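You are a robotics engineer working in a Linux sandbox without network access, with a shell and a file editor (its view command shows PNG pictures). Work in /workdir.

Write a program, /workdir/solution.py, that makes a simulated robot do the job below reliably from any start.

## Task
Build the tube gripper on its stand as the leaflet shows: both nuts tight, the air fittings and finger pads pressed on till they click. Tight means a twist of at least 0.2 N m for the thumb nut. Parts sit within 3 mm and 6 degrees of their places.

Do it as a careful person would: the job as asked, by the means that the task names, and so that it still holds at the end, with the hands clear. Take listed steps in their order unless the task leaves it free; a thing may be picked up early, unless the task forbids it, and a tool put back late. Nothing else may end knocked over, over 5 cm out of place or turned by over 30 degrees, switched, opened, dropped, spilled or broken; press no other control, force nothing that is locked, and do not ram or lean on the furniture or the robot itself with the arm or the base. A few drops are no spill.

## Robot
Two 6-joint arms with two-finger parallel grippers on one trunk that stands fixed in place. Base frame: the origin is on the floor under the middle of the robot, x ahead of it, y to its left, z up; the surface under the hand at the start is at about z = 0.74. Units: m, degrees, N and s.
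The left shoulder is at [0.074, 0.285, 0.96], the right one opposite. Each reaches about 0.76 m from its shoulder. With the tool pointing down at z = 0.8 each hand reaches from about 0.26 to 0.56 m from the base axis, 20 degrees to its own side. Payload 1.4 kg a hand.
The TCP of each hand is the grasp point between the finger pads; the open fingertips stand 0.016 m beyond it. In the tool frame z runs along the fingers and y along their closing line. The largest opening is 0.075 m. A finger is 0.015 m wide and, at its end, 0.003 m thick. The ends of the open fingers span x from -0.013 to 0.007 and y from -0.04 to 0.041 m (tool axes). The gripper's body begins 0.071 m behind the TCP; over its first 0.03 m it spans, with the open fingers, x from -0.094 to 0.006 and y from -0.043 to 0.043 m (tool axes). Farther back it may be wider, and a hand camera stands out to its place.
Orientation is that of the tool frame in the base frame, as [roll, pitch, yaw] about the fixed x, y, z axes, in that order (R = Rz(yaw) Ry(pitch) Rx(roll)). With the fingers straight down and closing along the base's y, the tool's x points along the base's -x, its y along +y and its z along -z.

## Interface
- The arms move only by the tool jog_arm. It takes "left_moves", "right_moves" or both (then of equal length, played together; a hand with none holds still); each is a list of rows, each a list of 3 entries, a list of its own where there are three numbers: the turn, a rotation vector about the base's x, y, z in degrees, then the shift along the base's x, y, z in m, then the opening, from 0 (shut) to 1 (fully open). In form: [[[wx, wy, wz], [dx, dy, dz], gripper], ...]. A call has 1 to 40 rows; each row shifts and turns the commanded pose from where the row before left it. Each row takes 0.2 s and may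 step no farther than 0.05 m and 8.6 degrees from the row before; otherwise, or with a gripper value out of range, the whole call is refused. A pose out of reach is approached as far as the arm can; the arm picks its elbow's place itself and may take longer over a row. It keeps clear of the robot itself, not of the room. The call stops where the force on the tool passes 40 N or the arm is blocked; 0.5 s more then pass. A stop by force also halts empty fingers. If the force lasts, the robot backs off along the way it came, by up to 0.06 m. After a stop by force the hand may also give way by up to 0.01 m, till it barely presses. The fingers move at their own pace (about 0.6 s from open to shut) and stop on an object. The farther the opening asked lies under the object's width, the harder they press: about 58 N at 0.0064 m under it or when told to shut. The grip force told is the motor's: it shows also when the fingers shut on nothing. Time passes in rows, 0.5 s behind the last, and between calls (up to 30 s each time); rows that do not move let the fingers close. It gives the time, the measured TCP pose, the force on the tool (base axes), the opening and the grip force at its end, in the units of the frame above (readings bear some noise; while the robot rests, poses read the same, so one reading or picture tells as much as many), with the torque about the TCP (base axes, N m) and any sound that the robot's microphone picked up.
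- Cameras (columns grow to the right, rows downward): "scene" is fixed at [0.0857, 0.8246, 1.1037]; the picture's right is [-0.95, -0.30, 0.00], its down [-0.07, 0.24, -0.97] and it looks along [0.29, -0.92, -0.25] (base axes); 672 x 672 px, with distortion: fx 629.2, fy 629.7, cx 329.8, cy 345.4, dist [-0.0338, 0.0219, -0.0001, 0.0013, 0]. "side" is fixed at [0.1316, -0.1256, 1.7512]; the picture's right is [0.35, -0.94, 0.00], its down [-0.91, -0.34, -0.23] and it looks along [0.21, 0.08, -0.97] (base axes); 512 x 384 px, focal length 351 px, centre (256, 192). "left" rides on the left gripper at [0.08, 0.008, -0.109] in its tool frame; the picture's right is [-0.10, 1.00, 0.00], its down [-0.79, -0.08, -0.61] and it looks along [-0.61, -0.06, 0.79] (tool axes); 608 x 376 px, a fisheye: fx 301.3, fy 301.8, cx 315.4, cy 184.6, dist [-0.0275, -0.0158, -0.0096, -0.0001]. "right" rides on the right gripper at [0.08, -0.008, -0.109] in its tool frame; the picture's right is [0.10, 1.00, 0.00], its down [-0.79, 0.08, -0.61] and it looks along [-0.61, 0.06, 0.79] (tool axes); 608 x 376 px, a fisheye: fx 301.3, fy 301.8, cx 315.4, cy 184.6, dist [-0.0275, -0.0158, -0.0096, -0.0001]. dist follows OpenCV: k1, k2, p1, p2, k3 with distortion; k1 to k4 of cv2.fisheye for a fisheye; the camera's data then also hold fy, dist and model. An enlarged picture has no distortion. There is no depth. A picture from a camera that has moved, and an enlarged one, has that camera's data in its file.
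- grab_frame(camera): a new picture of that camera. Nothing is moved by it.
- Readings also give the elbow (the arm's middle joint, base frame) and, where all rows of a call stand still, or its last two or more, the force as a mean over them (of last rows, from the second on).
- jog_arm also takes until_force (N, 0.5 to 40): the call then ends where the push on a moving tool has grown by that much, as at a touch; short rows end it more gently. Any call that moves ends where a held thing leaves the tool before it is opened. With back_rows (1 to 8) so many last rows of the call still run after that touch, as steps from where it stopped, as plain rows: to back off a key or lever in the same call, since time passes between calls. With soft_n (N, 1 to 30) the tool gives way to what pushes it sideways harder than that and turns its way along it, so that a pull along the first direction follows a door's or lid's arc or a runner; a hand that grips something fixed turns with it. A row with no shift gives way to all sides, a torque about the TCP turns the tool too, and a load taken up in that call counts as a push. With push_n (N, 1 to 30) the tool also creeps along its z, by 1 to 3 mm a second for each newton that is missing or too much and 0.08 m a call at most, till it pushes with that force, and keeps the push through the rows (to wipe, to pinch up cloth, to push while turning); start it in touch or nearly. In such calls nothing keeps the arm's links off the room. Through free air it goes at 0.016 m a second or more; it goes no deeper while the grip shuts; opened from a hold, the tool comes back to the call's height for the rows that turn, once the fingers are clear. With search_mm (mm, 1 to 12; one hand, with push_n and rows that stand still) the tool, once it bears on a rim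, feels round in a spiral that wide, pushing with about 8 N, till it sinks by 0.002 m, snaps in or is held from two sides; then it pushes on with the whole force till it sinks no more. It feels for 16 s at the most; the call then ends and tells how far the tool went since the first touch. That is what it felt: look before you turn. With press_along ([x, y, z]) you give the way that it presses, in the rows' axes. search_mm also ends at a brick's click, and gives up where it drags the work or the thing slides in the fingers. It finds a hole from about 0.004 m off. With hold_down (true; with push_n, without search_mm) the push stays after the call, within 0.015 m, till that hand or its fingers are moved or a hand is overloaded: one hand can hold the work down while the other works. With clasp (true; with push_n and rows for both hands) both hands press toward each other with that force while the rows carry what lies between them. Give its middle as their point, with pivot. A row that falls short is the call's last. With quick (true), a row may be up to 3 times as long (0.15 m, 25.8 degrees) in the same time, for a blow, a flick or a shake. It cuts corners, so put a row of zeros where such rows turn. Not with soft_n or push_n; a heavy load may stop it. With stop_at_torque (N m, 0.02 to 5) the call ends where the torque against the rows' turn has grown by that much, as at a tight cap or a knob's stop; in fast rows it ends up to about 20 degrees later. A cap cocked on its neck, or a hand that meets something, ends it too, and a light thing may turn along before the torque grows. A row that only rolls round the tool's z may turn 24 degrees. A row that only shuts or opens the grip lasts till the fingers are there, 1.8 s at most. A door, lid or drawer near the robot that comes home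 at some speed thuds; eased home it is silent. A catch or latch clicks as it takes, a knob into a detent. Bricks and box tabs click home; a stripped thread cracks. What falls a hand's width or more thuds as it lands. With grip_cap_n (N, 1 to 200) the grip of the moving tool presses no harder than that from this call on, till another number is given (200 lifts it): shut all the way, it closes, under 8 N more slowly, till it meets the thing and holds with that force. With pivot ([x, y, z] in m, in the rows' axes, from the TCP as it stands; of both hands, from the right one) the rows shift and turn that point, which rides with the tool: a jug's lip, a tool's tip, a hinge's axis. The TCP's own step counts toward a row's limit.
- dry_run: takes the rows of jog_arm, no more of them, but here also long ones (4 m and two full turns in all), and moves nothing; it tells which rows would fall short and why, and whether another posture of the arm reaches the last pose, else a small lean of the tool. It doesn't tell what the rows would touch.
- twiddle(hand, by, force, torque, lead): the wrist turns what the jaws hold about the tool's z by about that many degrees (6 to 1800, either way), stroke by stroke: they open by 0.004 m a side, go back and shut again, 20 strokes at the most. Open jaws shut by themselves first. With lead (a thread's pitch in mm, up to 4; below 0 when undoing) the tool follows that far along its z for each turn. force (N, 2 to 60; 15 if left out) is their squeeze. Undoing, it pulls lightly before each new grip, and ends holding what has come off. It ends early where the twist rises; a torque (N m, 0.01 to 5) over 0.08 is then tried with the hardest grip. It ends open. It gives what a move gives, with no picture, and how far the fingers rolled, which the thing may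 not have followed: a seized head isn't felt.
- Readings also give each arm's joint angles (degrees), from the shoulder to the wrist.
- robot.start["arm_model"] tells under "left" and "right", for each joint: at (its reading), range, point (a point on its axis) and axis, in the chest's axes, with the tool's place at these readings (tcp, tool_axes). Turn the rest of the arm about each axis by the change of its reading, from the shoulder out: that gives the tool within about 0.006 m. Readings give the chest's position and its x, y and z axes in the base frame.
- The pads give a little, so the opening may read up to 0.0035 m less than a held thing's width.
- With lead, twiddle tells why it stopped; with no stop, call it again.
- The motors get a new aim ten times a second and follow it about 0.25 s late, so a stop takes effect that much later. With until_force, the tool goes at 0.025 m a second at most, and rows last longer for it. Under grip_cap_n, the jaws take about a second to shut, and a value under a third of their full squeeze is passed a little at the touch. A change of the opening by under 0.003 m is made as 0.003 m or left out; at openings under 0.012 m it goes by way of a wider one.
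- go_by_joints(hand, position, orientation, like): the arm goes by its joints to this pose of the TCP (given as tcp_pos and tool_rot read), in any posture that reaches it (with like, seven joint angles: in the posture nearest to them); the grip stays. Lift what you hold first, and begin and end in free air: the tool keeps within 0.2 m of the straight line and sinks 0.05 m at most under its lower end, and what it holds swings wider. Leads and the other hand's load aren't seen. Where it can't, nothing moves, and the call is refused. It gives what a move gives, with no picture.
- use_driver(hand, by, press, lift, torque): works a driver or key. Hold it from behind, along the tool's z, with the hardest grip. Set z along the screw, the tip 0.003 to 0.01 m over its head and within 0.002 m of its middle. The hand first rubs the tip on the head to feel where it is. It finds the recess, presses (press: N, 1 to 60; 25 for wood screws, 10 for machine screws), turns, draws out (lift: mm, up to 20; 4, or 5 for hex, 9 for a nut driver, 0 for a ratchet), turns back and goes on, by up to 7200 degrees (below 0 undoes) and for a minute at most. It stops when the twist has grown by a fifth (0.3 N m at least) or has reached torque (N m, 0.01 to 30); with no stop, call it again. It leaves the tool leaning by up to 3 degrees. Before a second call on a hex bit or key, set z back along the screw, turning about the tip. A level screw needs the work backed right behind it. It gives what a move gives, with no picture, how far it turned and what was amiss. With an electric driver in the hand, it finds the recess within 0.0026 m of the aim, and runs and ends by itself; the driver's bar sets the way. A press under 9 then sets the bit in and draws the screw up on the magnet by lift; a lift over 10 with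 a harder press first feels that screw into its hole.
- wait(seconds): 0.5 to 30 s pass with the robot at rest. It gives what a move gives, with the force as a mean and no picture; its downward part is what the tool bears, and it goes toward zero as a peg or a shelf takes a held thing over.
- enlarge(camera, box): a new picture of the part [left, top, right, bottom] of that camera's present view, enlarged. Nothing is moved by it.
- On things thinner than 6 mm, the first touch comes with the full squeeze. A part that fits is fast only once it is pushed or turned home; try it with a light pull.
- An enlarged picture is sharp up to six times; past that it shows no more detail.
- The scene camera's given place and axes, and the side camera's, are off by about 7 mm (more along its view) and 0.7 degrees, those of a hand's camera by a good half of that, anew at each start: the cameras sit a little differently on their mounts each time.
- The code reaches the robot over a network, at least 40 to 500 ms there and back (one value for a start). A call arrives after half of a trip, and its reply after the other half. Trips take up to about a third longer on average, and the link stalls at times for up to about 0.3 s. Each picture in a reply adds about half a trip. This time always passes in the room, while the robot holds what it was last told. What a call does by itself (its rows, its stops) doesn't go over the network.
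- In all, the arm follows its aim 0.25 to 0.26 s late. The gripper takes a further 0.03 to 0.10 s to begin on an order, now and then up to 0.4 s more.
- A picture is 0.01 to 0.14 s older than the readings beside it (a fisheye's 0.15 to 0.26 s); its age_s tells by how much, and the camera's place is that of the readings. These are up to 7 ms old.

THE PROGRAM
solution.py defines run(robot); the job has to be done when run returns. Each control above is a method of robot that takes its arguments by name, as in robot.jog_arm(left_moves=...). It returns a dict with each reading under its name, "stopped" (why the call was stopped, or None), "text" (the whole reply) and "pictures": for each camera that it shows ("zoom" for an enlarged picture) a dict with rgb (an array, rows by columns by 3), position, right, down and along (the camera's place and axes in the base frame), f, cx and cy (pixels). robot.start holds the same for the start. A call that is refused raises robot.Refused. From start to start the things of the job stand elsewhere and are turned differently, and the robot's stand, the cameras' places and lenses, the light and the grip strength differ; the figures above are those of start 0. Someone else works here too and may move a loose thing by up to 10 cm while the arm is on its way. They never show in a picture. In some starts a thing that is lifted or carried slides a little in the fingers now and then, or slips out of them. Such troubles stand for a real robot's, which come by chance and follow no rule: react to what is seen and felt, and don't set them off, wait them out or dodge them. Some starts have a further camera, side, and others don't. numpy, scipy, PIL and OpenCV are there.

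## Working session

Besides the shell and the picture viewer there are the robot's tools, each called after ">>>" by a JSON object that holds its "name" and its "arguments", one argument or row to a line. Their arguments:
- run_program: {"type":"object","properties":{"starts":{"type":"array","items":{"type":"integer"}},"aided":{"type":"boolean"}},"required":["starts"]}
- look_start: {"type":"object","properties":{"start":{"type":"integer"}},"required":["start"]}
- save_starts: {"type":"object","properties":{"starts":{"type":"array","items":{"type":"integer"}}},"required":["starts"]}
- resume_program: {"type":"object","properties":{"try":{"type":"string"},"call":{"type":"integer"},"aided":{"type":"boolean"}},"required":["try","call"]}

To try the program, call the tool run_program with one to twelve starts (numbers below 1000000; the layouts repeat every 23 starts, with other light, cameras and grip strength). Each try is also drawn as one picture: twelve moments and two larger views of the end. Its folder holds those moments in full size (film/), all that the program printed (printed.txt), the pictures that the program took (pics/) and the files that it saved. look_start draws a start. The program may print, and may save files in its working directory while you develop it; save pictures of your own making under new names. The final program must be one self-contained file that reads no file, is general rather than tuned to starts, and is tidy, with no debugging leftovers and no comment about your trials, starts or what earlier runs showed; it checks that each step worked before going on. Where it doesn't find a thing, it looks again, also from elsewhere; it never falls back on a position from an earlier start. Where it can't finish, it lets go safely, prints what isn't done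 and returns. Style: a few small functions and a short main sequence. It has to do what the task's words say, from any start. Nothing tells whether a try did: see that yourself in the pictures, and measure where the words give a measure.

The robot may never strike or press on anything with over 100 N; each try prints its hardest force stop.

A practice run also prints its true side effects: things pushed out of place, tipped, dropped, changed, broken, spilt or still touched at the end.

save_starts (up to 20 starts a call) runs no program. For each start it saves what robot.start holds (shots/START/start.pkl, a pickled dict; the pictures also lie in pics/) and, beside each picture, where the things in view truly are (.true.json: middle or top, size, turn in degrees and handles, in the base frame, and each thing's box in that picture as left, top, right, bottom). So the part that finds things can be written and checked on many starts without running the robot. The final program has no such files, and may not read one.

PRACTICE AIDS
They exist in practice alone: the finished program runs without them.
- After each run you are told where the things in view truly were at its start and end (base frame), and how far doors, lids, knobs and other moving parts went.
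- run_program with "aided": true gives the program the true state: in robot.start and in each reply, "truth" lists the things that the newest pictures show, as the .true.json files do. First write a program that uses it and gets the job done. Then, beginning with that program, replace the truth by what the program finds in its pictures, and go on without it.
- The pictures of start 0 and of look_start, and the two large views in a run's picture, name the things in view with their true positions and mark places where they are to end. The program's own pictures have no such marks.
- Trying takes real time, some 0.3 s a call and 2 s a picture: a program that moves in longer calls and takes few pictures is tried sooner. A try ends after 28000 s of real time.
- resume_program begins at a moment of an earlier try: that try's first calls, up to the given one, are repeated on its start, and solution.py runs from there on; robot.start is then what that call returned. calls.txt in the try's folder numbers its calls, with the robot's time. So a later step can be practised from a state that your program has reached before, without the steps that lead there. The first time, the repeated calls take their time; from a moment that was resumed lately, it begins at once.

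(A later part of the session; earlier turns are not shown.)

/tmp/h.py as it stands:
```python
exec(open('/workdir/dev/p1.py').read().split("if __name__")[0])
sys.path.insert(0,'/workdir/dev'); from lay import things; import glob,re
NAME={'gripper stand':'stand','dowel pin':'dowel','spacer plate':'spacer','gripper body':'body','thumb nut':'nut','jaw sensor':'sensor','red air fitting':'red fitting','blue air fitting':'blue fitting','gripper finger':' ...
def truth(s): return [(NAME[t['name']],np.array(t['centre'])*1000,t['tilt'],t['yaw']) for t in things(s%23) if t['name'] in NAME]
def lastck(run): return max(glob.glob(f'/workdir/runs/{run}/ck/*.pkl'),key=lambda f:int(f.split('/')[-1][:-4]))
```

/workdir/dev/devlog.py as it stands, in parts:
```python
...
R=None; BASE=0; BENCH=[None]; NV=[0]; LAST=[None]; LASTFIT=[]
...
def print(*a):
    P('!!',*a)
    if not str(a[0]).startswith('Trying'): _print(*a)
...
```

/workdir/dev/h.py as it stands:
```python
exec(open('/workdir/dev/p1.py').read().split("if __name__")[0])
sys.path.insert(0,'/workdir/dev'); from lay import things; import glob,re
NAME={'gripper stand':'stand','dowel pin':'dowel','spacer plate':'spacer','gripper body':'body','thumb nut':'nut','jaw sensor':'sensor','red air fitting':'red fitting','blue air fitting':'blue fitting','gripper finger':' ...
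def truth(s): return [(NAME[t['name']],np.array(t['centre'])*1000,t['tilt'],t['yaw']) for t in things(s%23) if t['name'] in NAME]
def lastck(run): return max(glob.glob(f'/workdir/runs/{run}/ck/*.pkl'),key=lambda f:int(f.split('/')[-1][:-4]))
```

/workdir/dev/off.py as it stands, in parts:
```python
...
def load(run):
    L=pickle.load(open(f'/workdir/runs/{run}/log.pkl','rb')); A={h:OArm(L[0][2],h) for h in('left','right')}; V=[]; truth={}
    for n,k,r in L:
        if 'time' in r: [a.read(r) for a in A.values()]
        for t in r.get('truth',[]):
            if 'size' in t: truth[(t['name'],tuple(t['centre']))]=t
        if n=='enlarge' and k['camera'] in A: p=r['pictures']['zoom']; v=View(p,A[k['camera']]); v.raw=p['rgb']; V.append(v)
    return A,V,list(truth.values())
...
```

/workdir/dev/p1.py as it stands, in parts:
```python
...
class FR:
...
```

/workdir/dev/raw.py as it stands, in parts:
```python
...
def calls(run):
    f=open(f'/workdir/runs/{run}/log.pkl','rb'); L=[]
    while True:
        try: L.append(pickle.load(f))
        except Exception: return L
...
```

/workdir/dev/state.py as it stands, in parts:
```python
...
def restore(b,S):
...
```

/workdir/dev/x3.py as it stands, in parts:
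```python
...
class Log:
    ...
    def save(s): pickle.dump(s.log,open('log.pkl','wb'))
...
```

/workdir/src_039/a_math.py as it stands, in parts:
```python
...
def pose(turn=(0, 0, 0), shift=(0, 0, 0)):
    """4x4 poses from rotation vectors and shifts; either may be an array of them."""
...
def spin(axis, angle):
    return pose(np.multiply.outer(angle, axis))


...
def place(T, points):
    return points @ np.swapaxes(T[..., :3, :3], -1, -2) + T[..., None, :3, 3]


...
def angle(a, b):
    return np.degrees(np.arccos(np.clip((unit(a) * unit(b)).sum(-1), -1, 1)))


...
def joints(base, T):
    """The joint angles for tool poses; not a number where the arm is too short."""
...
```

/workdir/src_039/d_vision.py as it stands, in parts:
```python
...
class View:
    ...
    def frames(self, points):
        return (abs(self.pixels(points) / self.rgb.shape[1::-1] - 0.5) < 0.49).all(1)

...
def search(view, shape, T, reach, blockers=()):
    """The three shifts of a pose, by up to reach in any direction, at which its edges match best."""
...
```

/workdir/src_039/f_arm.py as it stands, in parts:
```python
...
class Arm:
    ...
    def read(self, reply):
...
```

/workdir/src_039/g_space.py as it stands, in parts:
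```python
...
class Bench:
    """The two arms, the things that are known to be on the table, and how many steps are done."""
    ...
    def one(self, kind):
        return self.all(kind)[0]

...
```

View /tmp/m.png

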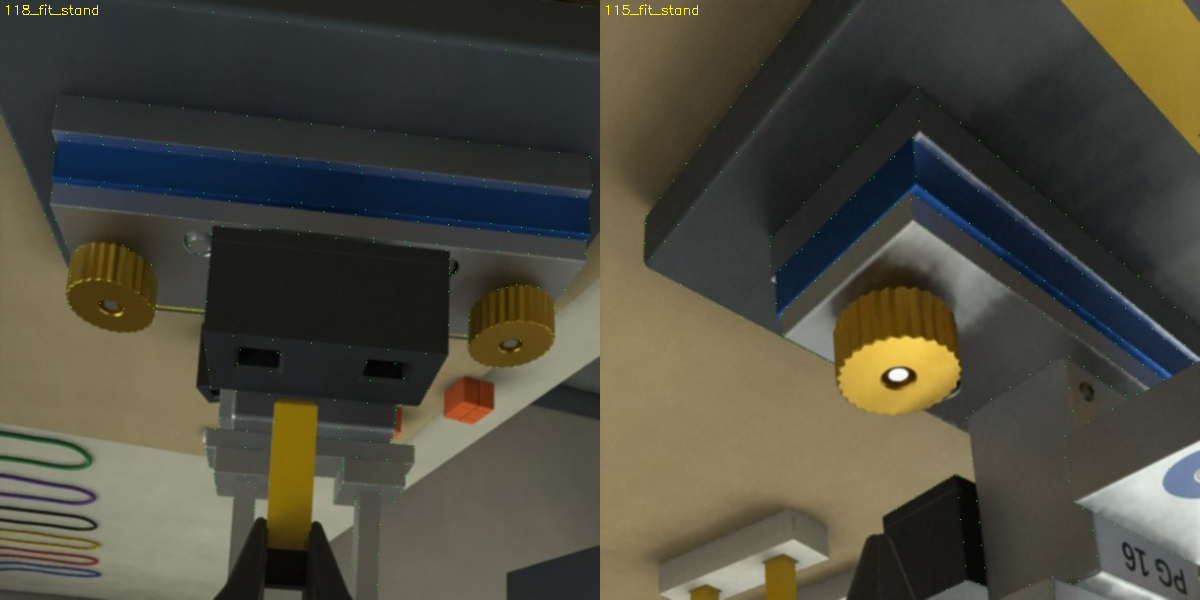

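```bash
cd /workdir; cat dev/raw.py; python dev/raw.py 039_start38 658 667 | cut -c1-260
```

```text
# python dev/raw.py RUN from to : raw calls
import sys,pickle,numpy as np
np.set_printoptions(suppress=True,precision=1,linewidth=200)
def calls(run):
    f=open(f'/workdir/runs/{run}/log.pkl','rb'); L=[]
    while True:
        try: L.append(pickle.load(f))
        except Exception: return L
if __name__=='__main__':
  L=calls(sys.argv[1])
  for i in range(int(sys.argv[2]),int(sys.argv[3])+1):
    n,k,r=L[i]
    if n!='jog_arm': continue
    s='left' if 'left_moves' in k else 'right'; m=k[s+'_moves']
    print(i,'%.1f'%r['time'],s[0],len(m),'d',(1000*np.sum([x[1] for x in m],0)),'o%.0f'%(m[-1][2]*75),'p',1000*np.array(r[s+'_tcp_pos']),'F',np.array(r[s+'_ft_force']),'T',r[s+'_wrist_torque'],'w%.1f'%(1000*r[s+'_width']),(r['stopped'] or '')[:40],r.get('heard') or '')
658 1348.7 r 1 d [0 0 0] o0 p [530.2 -91.9 810.1] F [-1.9 -1.9  1.2] T [0.02, 0.01, 0.04] w9.1  
659 1350.3 r 3 d [ 0.1 -0.1 44.5] o0 p [528.7 -94.4 847.4] F [-0.5 -0.3 -3. ] T [0.06, -0.12, -0.06] w9.1  
662 1357.0 r 18 d [-31.5 177.3  68.2] o0 p [501.8  85.9 930.1] F [-8.1 -4.4 -0.8] T [0.06, -0.01, -0.05] w9.1  
665 1361.0 r 1 d [ 0.2 -0.2  2.2] o0 p [498.9  83.4 918.4] F [6.7 3.  0.9] T [-0.04, 0.07, -0.01] w9.1  
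666 1362.0 r 1 d [0. 0. 0.] o0 p [498.8  83.2 917.5] F [5.9 2.9 1.2] T [0.0, 0.01, -0.01] w9.1  
667 1366.6 r 18 d [  31.6 -176.3  -81.2] o0 p [530.6 -89.9 846.1] F [-0.3 -0.1  2.7] T [0.01, 0.0, 0.06] w9.1  
```

```bash
cd /workdir; cat > /tmp/t4.py <<'E'
exec(open('/workdir/dev/h.py').read())
from raw import calls
def show(run,a,b):
    L=calls(run)
    for i in range(a,b+1):
        n,k,r=L[i]
        if 'right_joint angles' in r:
            s='left' if 'left_moves' in k or k.get('camera')=='left' else 'right'
            turn=Rotation.from_euler("xyz", r[s+"_tool_rot"], degrees=True).as_rotvec(degrees=True)
            q=joints(np.array([60,300*(1 if s=='left' else -1),960]),pose(turn,1000*np.array(r[s+'_tcp_pos'])))
            print(i,n,'%.1f'%r['time'],s[0],q.round(1),r[s+'_joint angles'],r[s+'_ft_force'],[p.get('age_s') for p in r.get('pictures',{}).values()])
        else: print(i,n,list(r)[:6],r.get('text','')[:150])
show('039_start38',661,666)
L=calls('039_start38')
for v in (118,130,132):
    d=pickle.load(open(f'/workdir/runs/039_start38/v/{v}.pkl','rb')); print(v,d['n'],d['q'],{k:x for k,x in d['pic'].items() if k in('age_s','position')})
E
python /tmp/t4.py
```

```text
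661 enlarge ['stopped', 'text', '4.46 times; it has an f, cx and cy of its own'] 4.46 times; it has an f, cx and cy of its own
662 jog_arm 1357.0 r [ 33.5  62.8  26.9  65.  -40.8 -68.1] [33.5, 62.8, 0.0, 27.0, 65.0, 49.2, -68.1] [-8.1, -4.4, -0.8] []
663 wait 1358.3 r [ 33.5  63.8  26.2  66.4 -40.8 -68.1] [33.5, 63.7, 0.0, 26.6, 66.1, 49.2, -68.1] [-6.1, -4.0, -1.9] []
664 enlarge ['stopped', 'text', '2.04 times; it has an f, cx and cy of its own'] 2.04 times; it has an f, cx and cy of its own
665 jog_arm 1361.0 r [ 33.5  64.3  26.   66.5 -40.8 -68. ] [33.5, 64.5, 0.0, 25.6, 66.6, 49.2, -68.0] [6.7, 3.0, 0.9] []
666 jog_arm 1362.0 r [ 33.5  64.9  24.9  67.2 -40.8 -68.1] [33.5, 64.5, 0.0, 25.8, 66.6, 49.2, -68.1] [5.9, 2.9, 1.2] []
118 664 [ 33.5  63.8  26.2  66.4 -40.8 -68.1] {'position': array([ 0.5, -0. ,  0.9]), 'age_s': 0.173}
130 716 [ 33.4  61.6  27.4  65.5 -41.2 -67.5] {'position': array([ 0.5, -0. ,  1. ]), 'age_s': 0.177}
132 734 [42.3 42.2 58.  42.  -0.1 -4.1] {'position': array([ 0.4, -0. ,  1. ]), 'age_s': 0.191}
```

```bash
cd /workdir; cat > /tmp/t5.py <<'E'
exec(open('/workdir/dev/h.py').read())
b=Bench(FR())
rows=[]
for run in sorted(glob.glob('/workdir/runs/039_*')):
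    n=len(glob.glob(run+'/v/*.pkl'))
    for v in range(1,n+1):
        d=pickle.load(open(f'{run}/v/{v}.pkl','rb')); a=[a for a in b.arms if a.side==d['side']][0]
        C=frames(a.base,d['q'])[-1]@a.mount; p=d['pic']
        e=1000*np.array(p['position'])-C[:3,3]; rows.append((run[-11:],v,norm(e),e,angle(C[:3,2],np.array(p['along'])),d['q']))
n=np.array([r[2] for r in rows]); print(len(n),np.percentile(n,[50,90,99,99.9]))
for r in rows:
    if r[2]>1.5 or (r[0].endswith('38') and r[1] in(118,130)): print(r[0],r[1],r[3].round(1),'%.1f'%r[4],r[5].round())
E
python /tmp/t5.py
```

```text
3297 [0.52 0.79 1.05 2.17]
039_start30 232 [-0.5 -1.  -3.3] 0.7 [-22.  57.  32.  71.  20.  47.]
039_start30 341 [ 1.1 -0.6  2.1] 0.3 [-23.  59.  29.  73.  19.  47.]
039_start31 109 [-1.5 -0.2 -2.8] 0.7 [-36.  67.  29.  72.  -1.  33.]
039_start31 112 [-0.8 -1.4 -4.2] 0.8 [-36.  66.  29.  72.  -1.  34.]
039_start38 118 [-0.2 -0.5 -0.1] 0.1 [ 34.  64.  26.  66. -41. -68.]
039_start38 130 [-0.1 -0.5  0.2] 0.1 [ 33.  62.  27.  65. -41. -68.]
```

```bash
cd /workdir; cat dev/state.py; cat > /tmp/t6.py <<'E'
exec(open('/workdir/dev/h.py').read())
rows=[]
for f in sorted(glob.glob('/workdir/runs/03[6-9]_*/log.txt')):
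    run=f[:-8]; R=[]; on=False
    for l in open(f):
        on=on or 'CHECK step 0' in l
        m=re.search(r'fit stand v (\d+) sup ([\d.]+) col ([\d.]+) turn \[(.*?)\] shift \[(.*?)\]',l)
        if m and on and float(m.group(2))>0.45:
            d=pickle.load(open(f'{run}/v/{m.group(1)}.pkl','rb')); b=restore(Bench(FR()),d['state']); s=b.one('stand')
            R.append((place(s.T,np.array([[0,0,30.]]))[0]+np.array(m.group(5).split(),float),d['q'],float(m.group(2)),d['side']=='left',int(m.group(1))))
    P=np.array([r[0] for r in R])
    for i,r in enumerate(R):
        e=r[0]-np.median(P[max(0,i-7):i+8],0); e=spin(Z,-r[1][0])[:3,:3]@e
        rows.append([*e,*r[1],r[2],r[3],r[4],int(run.split('start')[1])])
A=np.array(rows); np.save('/tmp/A.npy',A)
for lo,hi in((0,27),(27,29),(29,31),(31,34),(34,38),(38,45),(45,60),(60,80),(80,180)):
    k=(A[:,5]>=lo)&(A[:,5]<hi)
    if k.any(): print(lo,hi,k.sum(),'mean',A[k,:3].mean(0).round(1),'sd',A[k,:3].std(0).round(1))
print(A[A[:,5]<33].round(1))
E
python /tmp/t6.py
```

```text
def state(b):
    def arm(a):
        d={k:v for k,v in a.__dict__.items() if k not in('robot','load','source')}
        d['load']=(a.load.kind,a.load.T,b.things.index(a.load) if a.load in b.things else -1) if a.load else None
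        d['source']=tuple(a.source)[1:] if a.source else None; return d
    return dict(arms=[arm(a) for a in b.arms],things=[dict(kind=t.kind,T=t.T) for t in b.things],done=b.done,failures=b.failures,unknown=b.unknown,
                phantoms=[(t.kind,t.T) for t in b.phantoms])
def restore(b,S):
    b.things=[Thing(d['kind'],d['T']) for d in S['things'] if d['kind']!='neighbours']
    b.done,b.failures,b.unknown=S.get('done',0),S.get('failures',0),S.get('unknown',TABLE); b.phantoms=[Thing(*p) for p in S.get('phantoms',[])]
    if b.done: b.one('stand').shape=built(b.done)
    for a,d in zip(b.arms,S['arms']):
        a.__dict__.update(d); l=d['load']; a.source=Move(a,*d['source']) if d.get('source') else None
        a.load=None if l is None else b.things[l] if isinstance(l,int) else b.things[l[2]] if l[2]>=0 else Thing(*l[:2])
    return bTraceback (most recent call last):
  File "/tmp/t6.py", line 9, in <module>
    d=pickle.load(open(f'{run}/v/{m.group(1)}.pkl','rb')); b=restore(Bench(FR()),d['state']); s=b.one('stand')
                                                             ~~~~~~~^^^^^^^^^^^^^^^^^^^^^^^^
  File "<string>", line 15, in restore
IndexError: list index out of range
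```

```bash
cd /workdir; sed -i "s/b=restore(Bench(FR()),d\['state'\]); s=b.one('stand')/s=[Thing('stand',t['T']) for t in d['state']['things'] if t['kind']=='stand'][0]/" /tmp/t6.py; python /tmp/t6.py
```

```text
0 27 3 mean [3.6 0.2 1.5] sd [5.  0.5 1.8]
27 29 4 mean [2.3 1.  2.5] sd [3.5 0.7 1.1]
29 31 3 mean [ 6.2 -0.6  1.9] sd [4.8 0.6 1.8]
31 34 9 mean [ 2.  -0.2  1. ] sd [2.8 1.4 1.4]
34 38 18 mean [0.8 0.4 0.4] sd [1.4 0.9 0.7]
38 45 42 mean [ 0.3 -0.   0.2] sd [1.  1.  0.6]
45 60 168 mean [-0.1 -0.1  0.1] sd [0.9 1.  0.5]
60 80 503 mean [-0.1  0.   0.1] sd [1.  1.  0.8]
80 180 799 mean [-0.1 -0.   0. ] sd [1.1 1.1 0.8]
[[  0.4  -0.7   0.  -38.6  62.4  29.5  86.2   2.1  34.5   0.8   1.  121.   18. ]
 [  2.5   1.   -0.7 -22.4  55.6  32.4  83.5  25.1  76.8   0.6   1.  181.   18. ]
 [ -0.2   0.1   0.6 -18.2  66.6  28.   84.9   0.5 -13.7   0.8   1.  101.    9. ]
 [  7.2  -2.7   1.9  29.8  72.4  33.   58.2 -30.9 107.8   0.8   0.  104.   15. ]
 [  0.2  -0.2   0.2 -24.2  68.4  24.2  78.4  -0.2 -12.7   0.7   1.  106.   15. ]
 [ 12.2   0.1   4.3 -35.8  65.8  29.7  72.4  -0.9  33.5   0.6   1.  105.   31. ]
 [  6.8   0.2   2.4 -36.4  64.9  32.   73.9  -0.7  33.3   0.8   1.  107.   31. ]
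 [  6.1  -1.3   1.4 -41.4  66.8  29.9  73.5 -10.1  60.8   0.7   1.  115.   31. ]
 [  1.    2.1   2.8  37.6  60.3  27.9  78.4 -28.4 -92.1   0.6   0.  132.   36. ]
 [ -0.1   0.    0.3 -19.7  67.   26.4  82.4  -7.  -64.6   0.8   1.  106.   38. ]
 [ 10.7   0.9   4.1  33.5  63.8  26.2  66.4 -40.8 -68.1   0.6   0.  118.   38. ]
 [  8.3   0.8   3.3  33.4  61.6  27.4  65.5 -41.2 -67.5   0.6   0.  130.   38. ]
 [  0.1   1.1   3.1  44.5  76.8  27.9  55.  -56.8 111.2   0.7   0.  129.   48. ]
 [  0.1   2.    3.8  44.8  76.5  32.   51.9 -57.  111.9   0.7   0.  131.   48. ]]
```

```bash
cd /workdir; cat > /tmp/t7.py <<'E'
exec(open('/workdir/dev/h.py').read())
A=np.load('/tmp/A.npy')
for r in A[A[:,5]<36]:
    for run in sorted(glob.glob('/workdir/runs/03[6-9]_start%d'%r[-1])):
        try: d=pickle.load(open(f'{run}/v/{int(r[-2])}.pkl','rb'))
        except Exception: continue
        if abs(d['q']-r[3:9]).max()>0.01: continue
        a=[a for a in d['state']['arms'] if a['side']==d['side']][0]
        t=joints(a['base'],a['told']); l=t-d['q']
        print(run[-11:],int(r[-2]),'err',r[:3].round(1),'q',d['q'].round(),'told-q',l.round(1),'pitch lag %.1f'%l[1:4].sum(),'offs',a['offset'].round(1)[1:4], a['load'] and a['load'][0])
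E
python /tmp/t7.py
```

```text
036_start18 121 err [ 0.4 -0.7  0. ] q [-39.  62.  30.  86.   2.  34.] told-q [-0.2  0.1 -0.2  0.2 -0.1  0. ] pitch lag 0.1 offs [0.7 0.5 0.5] None
036_start18 168 err [ 2.   1.  -0.4] q [-22.  54.  35.  82.  25.  77.] told-q [-0.1 -0.7  1.6 -0.8  0.2 -0.2] pitch lag 0.1 offs [0.7 0.5 0.5] None
036_start18 180 err [ 1.9  1.7 -1.2] q [-31.  54.  35.  78. -19. -58.] told-q [-0.  -1.3  2.6 -1.1 -0.5 -0.4] pitch lag 0.2 offs [0.7 0.5 0.5] None
036_start18 181 err [ 2.5  1.  -0.7] q [-22.  56.  32.  84.  25.  77.] told-q [ 0.1 -1.8  4.  -2.   0.2 -0. ] pitch lag 0.1 offs [0.7 0.5 0.5] None
/036_start3 56 err [-0.3 -2.1  0.1] q [48. 68. 34. 52. -3. -7.] told-q [ 0.1  0.9 -1.2  0.7 -0.2  0. ] pitch lag 0.3 offs [ 0.   0.4 -1.8] dowel
/036_start3 58 err [-0.3 -0.5  0.3] q [48. 70. 34. 51. -3. -8.] told-q [ 0.   0.5 -0.6  0.2 -0.2 -0.2] pitch lag 0.2 offs [ 0.   0.4 -1.8] dowel
/036_start9 101 err [-0.2  0.1  0.6] q [-18.  67.  28.  85.   0. -14.] told-q [ 0.2  1.  -2.2  1.2  0.1 -0.4] pitch lag 0.0 offs [ 0.   1.1 -0.4] None
/037_start1 159 err [0.2 0.8 0.2] q [ -0.  62.  35.  75.  -9. -41.] told-q [ 0.1  1.  -0.8  0.7 -0.   0. ] pitch lag 0.8 offs [-0.1  0.3 -1.1] None
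037_start11 114 err [0.5 0.2 0.2] q [-19.  57.  35.  71.  -3. -20.] told-q [-0.   0.4 -0.6  0.5  0.2  0.1] pitch lag 0.4 offs [0.2 0.5 1. ] sensor
037_start15 104 err [ 7.2 -2.7  1.9] q [ 30.  72.  33.  58. -31. 108.] told-q [-0.3 -1.3  2.2 -1.6 -0.8 -0.1] pitch lag -0.7 offs [ 1.  -0.9  5.2] nut
037_start15 106 err [ 0.2 -0.2  0.2] q [-24.  68.  24.  78.  -0. -13.] told-q [ 0.2 -1.9  4.  -1.7 -0.   0.1] pitch lag 0.4 offs [ 0.5  0.1 -0.9] None
037_start19 156 err [-1.3 -1.   0.9] q [-38.  62.  36.  83.  -6.  38.] told-q [-0.2  0.3 -0.4  4.1 -0.2 -0.1] pitch lag 4.0 offs [0.4 0.3 2.6] None
037_start23 132 err [1.2 0.8 0.1] q [40. 57. 34. 71. -1.  3.] told-q [ 0.1  0.5 -0.3 -0.2 -0.3 -0.1] pitch lag 0.0 offs [0.  0.8 1.3] None
/037_start5 225 err [ 0.1 -0.7  0.8] q [-4. 61. 34. 75. -0. -8.] told-q [ 0.1  0.1  0.2 -0.2  0.1  0.4] pitch lag 0.1 offs [0.3 0.6 0.6] None
/037_start5 227 err [1.1 0.1 0. ] q [-4. 62. 34. 75. -0. -8.] told-q [-0.1 -0.1  0.6 -0.2  0.1  0.3] pitch lag 0.3 offs [0.3 0.6 0.6] None
039_start31 105 err [12.2  0.1  4.3] q [-36.  66.  30.  72.  -1.  34.] told-q [-0.2  1.6 -1.9  5.9  0.2 -0. ] pitch lag 5.6 offs [0.4 0.3 5.3] None
039_start31 107 err [6.8 0.2 2.4] q [-36.  65.  32.  74.  -1.  33.] told-q [ 0.2  1.9 -3.1  3.6 -0.1  0.4] pitch lag 2.3 offs [0.4 0.3 5.3] None
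039_start31 115 err [ 6.1 -1.3  1.4] q [-41.  67.  30.  74. -10.  61.] told-q [ 0.2  1.1 -0.7  7.7  0.6  0.5] pitch lag 8.2 offs [0.4 0.3 5.3] None
039_start34 118 err [0.6 1.7 1.2] q [ 30.  65.  34.  38. -47. -37.] told-q [ 0.2 -0.1  0.2 -0.   0.1  0.2] pitch lag 0.1 offs [0.7 0.5 0.2] sensor
039_start34 438 err [ 0.9  1.3 -0.1] q [-21.  50.  36.  78.  -2. -20.] told-q [ 0.1  0.5 -0.2  0.   0.2  0.2] pitch lag 0.3 offs [0.2 0.9 0.6] finger
039_start36 132 err [1.  2.1 2.8] q [ 38.  60.  28.  78. -28. -92.] told-q [ 0.   0.1  0.2  7.9 -0.2 -0.3] pitch lag 8.2 offs [0.8 0.9 3.3] sensor
039_start38 102 err [-0.4 -0.1  0.8] q [-11.  67.  34.  80.  16. -86.] told-q [-0.1 -0.1  0.1 -0.2  0.1 -0. ] pitch lag -0.2 offs [ 0.4  0.1 -1. ] nut
039_start38 106 err [-0.1  0.   0.3] q [-20.  67.  26.  82.  -7. -65.] told-q [-0.1 -0.   0.6 -0.4 -0.  -0.2] pitch lag 0.2 offs [ 0.4  0.1 -1. ] None
039_start38 118 err [10.7  0.9  4.1] q [ 34.  64.  26.  66. -41. -68.] told-q [ 0.1 -0.2  0.8 -0.6  0.2  0.1] pitch lag 0.1 offs [ 1.1 -0.8  5.2] sensor
039_start38 130 err [8.3 0.8 3.3] q [ 33.  62.  27.  65. -41. -68.] told-q [ 0.   1.  -0.5  0.3  0.1  0.1] pitch lag 0.8 offs [ 1.1 -0.8  5.2] sensor
039_start48 129 err [0.1 1.1 3.1] q [ 44.  77.  28.  55. -57. 111.] told-q [ 0.1  0.8 -0.5  0.3 -0.3  0.3] pitch lag 0.5 offs [0.1 0.8 0.8] blue fitting
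039_start48 131 err [0.1 2.  3.8] q [ 45.  76.  32.  52. -57. 112.] told-q [ 0.2 -0.9  1.  -0.9 -0.   0.2] pitch lag -0.9 offs [0.1 0.8 0.8] blue fitting
```

```bash
cd /workdir; grep -h '!!' runs/039_*/log.txt | sed 's/.*!! //' | sort | uniq -c | sort -rn; for r in runs/039_*; do grep -B4 'do not get down' $r/log.txt | grep -E 'plan|obs' | cut -c1-190 | sed "s/^/${r:14} /"; done
```

```text
     12 Trying again: no finger is to be seen
     10 The gripper is built.
      9 Trying again: no grip gets the nut to its place
      6 Trying again: no sensor is to be seen
      5 Trying again: the fingers do not get down beside the blue fitting
      5 Trying again: a pose is beyond the left arm's reach
      4 Trying again: the fingers do not get down beside the red fitting
      3 Trying again: the pad does not go in
      3 Trying again: the dowel is not where it was
      3 Trying again: a pose is beyond the right arm's reach
      2 Trying again: the stand is not where it was
      2 Trying again: the pad does not come into a suitable grip
      2 Trying again: the left arm stopped: stopped in row 1 (left hand): the force on the tool passed its limit at 40 N (the readings are from after the stop); the commanded pose is now the measured one
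      2 Trying again: the fingers missed the blue fitting
      2 Trying again: the fingers do not get down beside the spacer
      1 Trying again: the right arm stopped: stopped in row 17 (right hand): the held thing left the tool; the commanded pose is now the measured one
      1 Trying again: the red fitting is not where it was
      1 Trying again: the fingers do not get down beside the sensor
      1 Trying again: the fingers do not get down beside the nut
      1 DevStop too many failures. Done 4
      1 DevStop too long. Done 6
26 [515 825s c118] plan nut [ 396. -129.  763.] left skew [ 0. -0. -0.] w 25.5 open 41.5 41.5 tilt 46.0 45.0 q [-56.  48.  97.  -9. -15. -21.] [ 11.  47.  98.  30.  47. -95.] final
26 [518 829s c118]    obs nut v 107 sup 0.65 col 0.88 turn [ 0.4 -0.5  0.3] shift [-0.2 -1.6  0.1]
26 [717 1183s c146] plan red fitting [362. 160. 762.] left skew [0. 0. 0.] w 13.7 open 29.7 29.7 tilt 45.0 45.0 q [ -43.   37.  113.   40.  -41. -107.] [-40.  55.  69.  64. -42.  77.] final
26 [720 1191s c146]    obs red fitting v 139 sup 0.61 col 0.80 turn [ 0.1  0.7 -0.1] shift [-1.7 -2.1 -3.5]
30 [665 1308s c119] plan red fitting [432. 311. 763.] left skew [-0. -0. -0.] w 13.7 open 29.7 29.7 tilt 45.0 45.0 q [ 17.  33. 122.  10.  45.  71.] [-10.  33. 110.  38.  46. -85.] final
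30 [668 1314s c119]    obs red fitting v 121 sup 0.67 col 0.74 turn [ 0.3 -1.   0.3] shift [ 6.2 -3.4 -2.1]
30 [720 1385s c126] plan blue fitting [ 461. -165.  760.] left skew [ 0. -0.  0.] w 13.7 open 24.7 29.7 tilt 33.0 60.0 q [-51.  66.  55.  23.   2.  25.] [ -6.  37. 116.  38.  60. -75.] final
30 [723 1391s c127]    obs blue fitting v 130 sup 0.63 col 0.84 turn [ 1.   1.4 -0.8] shift [ 2.4 -0.6  0.2]
31 [646 1434s c149] plan sensor [478. -19. 774.] left skew [ 0. -0. -0.] w 10 open 26.0 21.0 tilt 15.0 15.0 q [-40.  61.  52.  48.  -9. -37.] [-27.  47.  62.  51.  -7. -23.] final
31 [649 1440s c149]    obs sensor v 129 sup 0.90 col 0.91 turn [ 2.7 -1.6 -0.7] shift [-1.1  1.6  0.8]
31 [767 1616s c167] plan blue fitting [ 406. -150.  760.] left skew [-0.  0. -0.] w 13.7 open 29.7 29.7 tilt 47.0 45.0 q [-63.  52.  87.  -4. -29. -29.] [-52.  41.  93.  44. -46.  84.] final
31 [770 1624s c167]    obs blue fitting v 150 sup 0.66 col 0.72 turn [-0.1 -1.1 -0.9] shift [1.1 3.5 0.4]
32 [316 620s c104] plan spacer [314.  -3. 760.] left skew [-0. -0. -0.] w 44 open 60.0 60.0 tilt 0.0 1.0 q [-55.  41.  99.  40.   1.  90.] [-19.  53.  70.  58.   1.  32.] final
32 [319 628s c104]    obs spacer v 78 sup 0.87 col 0.99 turn [-0.5  0.7 -0.2] shift [-0.5 -0.  -2. ]
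32 [339 663s c113] plan spacer [315.  -4. 757.] left skew [ 0.  0. -0.] w 44 open 60.0 60.0 tilt 1.0 1.0 q [-55.  41.  99.  40.   1.  90.] [-19.  53.  70.  58.   1.  32.] final
32 [342 673s c113]    obs spacer v 83 sup 0.84 col 0.98 turn [-0.3  0.3 -0.3] shift [-1.1  1.   0.5]
32 [811 1754s c196] plan blue fitting [242.  65. 760.] right skew [-0. -0. -0.] w 13.7 open 29.7 29.7 tilt 16.0 15.0 q [ 50.  46.  92.  40. -19.  81.] [ 61.  52.  81.  49.  10. -55.] ('stage', 
32 [815 1771s c197]    obs blue fitting v 154 sup 0.78 col 0.76 turn [-0.3  0.1  2.6] shift [ 0.5  0.7 -0.5]
32 [866 1877s c214] plan blue fitting [242.  68. 760.] left skew [ 0.  0. -0.] w 13.7 open 29.7 29.7 tilt 32.0 60.0 q [-42.  62.  74.  74.  10. -14.] [  4.  23. 122.  -8.  47.  36.] final
32 [869 1891s c215]    obs blue fitting v 168 sup 0.91 col 0.82 turn [-0.7  1.   1.3] shift [-0.4  1.3  0.4]
34 [185 334s c93] plan red fitting [616.  93. 760.] left skew [-0.  0.  0.] w 13.7 open 29.7 29.7 tilt 31.0 30.0 q [-20.  68.  51.  32.  -9. -41.] [ -7.  27. 127.  30. -27. -98.] final
34 [189 353s c94]    obs red fitting v 58 sup 0.69 col 0.80 turn [ 0.5  0.4 -0.2] shift [0.  0.7 0. ]
36 [783 1378s c156] plan red fitting [645.   8. 751.] left skew [ 0. -0.  0.] w 13.7 open 18.7 29.7 tilt 43.0 59.0 q [-20.  82.  30.  39.  34.  95.] [ -3.  48.  94.  50.  60. -72.] final
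36 [787 1392s c156]    obs red fitting v 144 sup 0.68 col 0.70 turn [-1.6 -0.7  1.8] shift [-0.9 -2.6 -0.1]
48 [689 1384s c126] plan blue fitting [396. -53. 764.] left skew [0. 0. 0.] w 13.7 open 29.7 24.7 tilt 45.0 45.0 q [-58.  58.  71.  49. -41. -91.] [-38.  36. 106.  61. -36.  52.] final
48 [692 1393s c126]    obs blue fitting v 124 sup 0.68 col 0.77 turn [ 0.4 -0.1 -0.4] shift [ 4.7  1.9 -2.6]
```

```bash
cd /workdir; cat > /tmp/t8.py <<'E'
exec(open('/workdir/dev/h.py').read())
from raw import calls
for run,a in (('039_start26',518),('039_start26',720),('039_start30',668),('039_start30',723),('039_start31',649),('039_start31',770),('039_start32',319),('039_start32',342),('039_start32',815),('039_start34',189),('039_start48',692)):
    L=calls(run); print(run,a)
    for i in range(a+1,a+9):
        n,k,r=L[i]
        if n!='jog_arm': break
        s='left' if 'left_moves' in k else 'right'; m=k[s+'_moves']
        print('  ',i,len(m),'d',(1000*np.sum([x[1] for x in m],0)).round(1),'p',(1000*np.array(r[s+'_tcp_pos'])).round(1),'F',np.array(r[s+'_ft_force']))
        if np.sum([x[1] for x in m],0)[2]>0.01: break
E
python /tmp/t8.py; for s in 26 30 31 32 34 48; do python - <<E
exec(open('/workdir/dev/h.py').read())
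print($s,[(k[:4],c.round().tolist(),round(t)) for k,c,t,y in truth($s) if 'fit' in k])
E
done
```

```text
039_start26 518
   519 1 d [ -0.2  -2.1 -14.8] p [ 385.  -136.2  807.5] F [-2.   4.7  2. ]
   520 1 d [-0.8  0.5 -3. ] p [ 383.7 -134.9  801.8] F [ 2.8 -1.5 -0.3]
   521 6 d [ -0.7  -1.4 -30.1] p [ 386.7 -140.4  780.3] F [-0.2  0.8  1.9]
   522 1 d [-2.2  2.1 -4.7] p [ 387.  -141.6  778.8] F [-2.1  4.2  5. ]
   523 1 d [-2.3  2.9 -3.7] p [ 386.9 -141.6  778.7] F [-0.3  1.8  3.1]
   524 1 d [-2.4  2.9 -3.6] p [ 386.7 -141.6  778.4] F [ 1.4 -1.6  4.2]
   525 3 d [ 11.3 -13.2  21. ] p [ 387.5 -142.   780.3] F [ 3.5 -3.6 -0.6]
039_start26 720
   721 1 d [ -1.7  -2.6 -18.9] p [349.9 134.7 789.5] F [0.  0.7 1.2]
   722 6 d [  0.1  -0.6 -30.1] p [349.9 133.4 762.5] F [-0.8  0.4  2.9]
   723 1 d [-0.4  0.4 -2.5] p [350.2 134.5 762.3] F [-1.7  1.4  4. ]
   724 1 d [-0.7 -0.2 -2.3] p [351.7 135.5 761.8] F [ 0.  -1.6  3.8]
   725 1 d [-1.6 -0.8 -2.1] p [350.7 135.1 762. ] F [0.4 0.1 3.4]
   726 3 d [ 4.3  1.6 10.6] p [349.6 137.  762.6] F [-0.5  1.3  0.7]
039_start30 668
   669 1 d [  6.2  -3.4 -17.4] p [447.1 319.9 798.8] F [1.3 1.8 1.6]
   670 1 d [-2.1 -0.9 -1.3] p [445.2 318.6 796.9] F [-1.  -0.4  0. ]
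   671 6 d [ -0.2  -0.2 -30.1] p [448.7 320.5 770.1] F [-0.3  0.7  3.1]
   672 1 d [-3.1 -1.4 -2.1] p [448.9 317.8 770.1] F [0.7 1.5 3. ]
   673 1 d [-3.2  0.3 -2.2] p [448.9 318.5 770.1] F [1.4 0.4 3.7]
   674 1 d [-3.3 -0.2 -2.1] p [447.7 317.4 770.1] F [2.3 0.8 2. ]
   675 3 d [15.8  1.4 11.2] p [449.8 318.4 771.8] F [-2.1 -2.9  0.9]
039_start30 723
   724 1 d [  5.4   0.4 -15. ] p [ 451.5 -172.7  812.5] F [-5.6  5.5  0.8]
   725 1 d [-1.1  0.9 -1.2] p [ 448.6 -169.3  802. ] F [-3.8  5.5  0.1]
   726 1 d [ 0.8 -1.1  5. ] p [ 451.  -170.5  807.3] F [-1.3  1.5 -0.4]
   727 1 d [-0.7 -0.4  1.8] p [ 452.2 -170.6  811.1] F [ 6.8 -9.6 -1.4]
   728 6 d [  7.5   1.2 -30. ] p [ 458.5 -169.5  788.3] F [-3.1  3.2  1.4]
   729 1 d [-0.8 -0.1 -4.8] p [ 459.3 -171.   786.5] F [-1.4  0.4  0.3]
   730 1 d [-1.3  0.8 -3.8] p [ 458.5 -170.9  783.6] F [-3.   3.6  0.3]
   731 1 d [-0.7  0.7 -2. ] p [ 459.1 -170.6  783.6] F [-5.   5.5  2.4]
039_start31 649
   650 1 d [  0.1  -0.5 -15.5] p [478.1 -55.9 839.6] F [-9.5  9.1 -1.9]
   651 1 d [-0.9  1.5 -2.3] p [475.1 -51.8 835.3] F [-10.4   9.4   0. ]
   652 1 d [ 0.9 -0.9  0.2] p [475.3 -52.9 835. ] F [-10.7  10.   -0.3]
   653 6 d [  0.1  -0.6 -30. ] p [476.  -53.1 801.9] F [ 2.2 -1.8 -0.9]
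   654 1 d [ 0.4 -0.4  2.3] p [476.5 -53.5 803.4] F [ 6.7 -6.5 -0.1]
   655 1 d [ 0.1 -0.2  1.4] p [475.1 -53.9 803.3] F [-9.8  8.4  0. ]
   656 1 d [1.  0.  1.4] p [479.9 -55.3 811.5] F [ 8.7 -7.7  0.2]
   657 3 d [ 1.7 -1.4  2.8] p [479.6 -55.6 809.8] F [ 2.2 -2.8  0.4]
039_start31 770
   771 1 d [  1.4   2.4 -14.9] p [ 372.7 -176.8  817.6] F [-1.3 -1.4  0.9]
   772 1 d [ 2.5  0.  -0.4] p [ 376.6 -177.5  819.1] F [-1.9  2.5  0.2]
   773 6 d [  0.2   0.1 -30.2] p [ 379.1 -178.7  791.1] F [-0.3  0.4  1.3]
   774 1 d [-1.1  1.2 -2.5] p [ 379.4 -179.1  790.9] F [-1.5  2.   2.1]
   775 1 d [-1.4  1.4 -2.5] p [ 379.8 -180.3  791.1] F [-0.1  0.8  2. ]
   776 1 d [-1.6  2.1 -2.5] p [ 379.6 -179.8  790.6] F [-1.3  3.1  1.4]
   777 3 d [ 4.  -7.7 11.9] p [ 379.6 -180.2  791.6] F [-0.3  0.9  0.9]
039_start32 319
   320 1 d [ -0.5   0.  -17.1] p [322.8  -2.2 802.3] F [ 0.1 -0.5  0.7]
   321 1 d [-0.1  0.5 -2. ] p [322.5  -1.5 800.3] F [ 0.4 -0.2  0.2]
   322 6 d [  0.1  -0.6 -30.2] p [325.   -6.1 776.6] F [0.2 0.3 6.6]
   323 1 d [-1.4  2.5 -4.6] p [325.8  -6.2 776.1] F [ 0.3 -1.5  6. ]
   324 1 d [-1.9  2.5 -4.3] p [325.9  -6.3 775.8] F [-2.4  1.5  7.5]
   325 1 d [-1.9  2.6 -4.1] p [325.1  -5.5 775.4] F [-2.5  5.4 10.5]
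   326 3 d [  7.7 -11.5  21.5] p [325.7  -6.4 777.1] F [ 0.6 -1.4 -0.1]
039_start32 342
   343 1 d [ -1.1   0.9 -14.7] p [324.4  -1.9 802. ] F [ 1.  -0.9  2.2]
   344 1 d [-0.8  0.3 -1.7] p [323.   -1.8 800.4] F [ 1.  -1.1 -0.1]
   345 6 d [  0.   -0.5 -30.2] p [325.   -5.7 776.3] F [0.2 0.6 4.4]
   346 1 d [-1.2  2.3 -4.4] p [325.2  -5.7 776.2] F [ 1.3 -0.6  5.9]
   347 1 d [-1.4  2.2 -4.3] p [325.   -6.3 775.7] F [-3.3  4.7  8.1]
   348 1 d [-1.3  2.7 -4. ] p [326.1  -5.1 775.5] F [-1.1  0.7  8.8]
   349 3 d [  7.9 -10.6  20.9] p [326.4  -5.4 777. ] F [ 0.6 -1.8  0.7]
039_start32 815
   816 1 d [ -0.4  -0.6 -14.8] p [257.2  80.2 813.1] F [ 0.2 -0.4  1.4]
   817 6 d [  0.4   2.4 -30. ] p [255.1  86.  797.8] F [2.  2.6 5.2]
   818 1 d [ 1.4 -2.2 -9.3] p [252.1  87.9 795.8] F [-2.5 -0.1  7.5]
   819 1 d [ 3.1 -3.5 -8. ] p [250.1  89.6 794.2] F [-2.   1.1 10.3]
   820 1 d [ 3.7 -4.  -6.4] p [250.6  89.4 793.7] F [-1.1  2.  11.5]
   821 4 d [-15.2  16.4  35.2] p [249.3  91.  797.2] F [-0.3  0.   0.4]
039_start34 189
   190 1 d [  1.1  -1.8 -15. ] p [620.   99.  802.9] F [-0.3 -0.8 -0.7]
   191 1 d [ 0.7 -1.6 -1.3] p [621.6  96.2 803.2] F [-10.7   3.7   0.4]
   192 6 d [  1.8  -5.5 -30. ] p [624.1  90.9 774.3] F [-8.9  2.5  1.5]
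   193 1 d [-0.6 -0.1 -2.1] p [625.   89.5 774.3] F [ 3.  -0.5  2.5]
   194 1 d [-1.2  0.8 -2.1] p [625.1  90.3 774. ] F [-8.5  3.6  2.8]
   195 1 d [-1.2  0.3 -1.9] p [624.9  89.9 774. ] F [-4.1  1.9  2. ]
   196 3 d [ 4.2 -0.4 10.5] p [625.6  90.4 775.1] F [-0.6  0.4  0.3]
039_start48 692
   693 1 d [  4.5   1.6 -17.7] p [386.4 -64.9 795.1] F [-5.1  9.   1. ]
   694 1 d [ 0.6  0.7 -1.6] p [386.3 -64.8 794.6] F [-2.8  5.9  0.3]
   695 1 d [ 0.7  0.7 -1.4] p [387.9 -63.6 791.9] F [-0.7  3.5  0.8]
   696 6 d [ -0.7   0.1 -30.2] p [387.4 -64.8 766.6] F [-0.5 -1.   3.1]
   697 1 d [-0.3  0.6 -2.6] p [387.5 -64.6 766.4] F [-0.7 -0.9  3.3]
   698 1 d [-0.4  0.5 -2.5] p [389.  -66.9 766.1] F [ 0.3 -1.1  0.9]
   699 1 d [-1.4  1.9 -2.2] p [391.3 -63.9 765.3] F [-2.1  2.7  3.3]
   700 3 d [ 5.4 -4.7 13.5] p [391.  -65.3 766.3] F [-3.2  5.8  1.9]
26 [('red ', [275.0, 44.0, 750.0], 100), ('blue', [439.0, -176.0, 757.0], 91)]
30 [('red ', [602.0, 87.0, 759.0], 180), ('blue', [473.0, -169.0, 757.0], 91)]
31 [('red ', [339.0, 61.0, 757.0], 91), ('blue', [407.0, -160.0, 757.0], 91)]
32 [('red ', [273.0, -117.0, 757.0], 91), ('blue', [254.0, 72.0, 757.0], 91)]
34 [('red ', [619.0, 89.0, 757.0], 91), ('blue', [407.0, 157.0, 757.0], 91)]
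48 [('red ', [285.0, -9.0, 757.0], 91), ('blue', [556.0, 256.0, 751.0], 101)]
```

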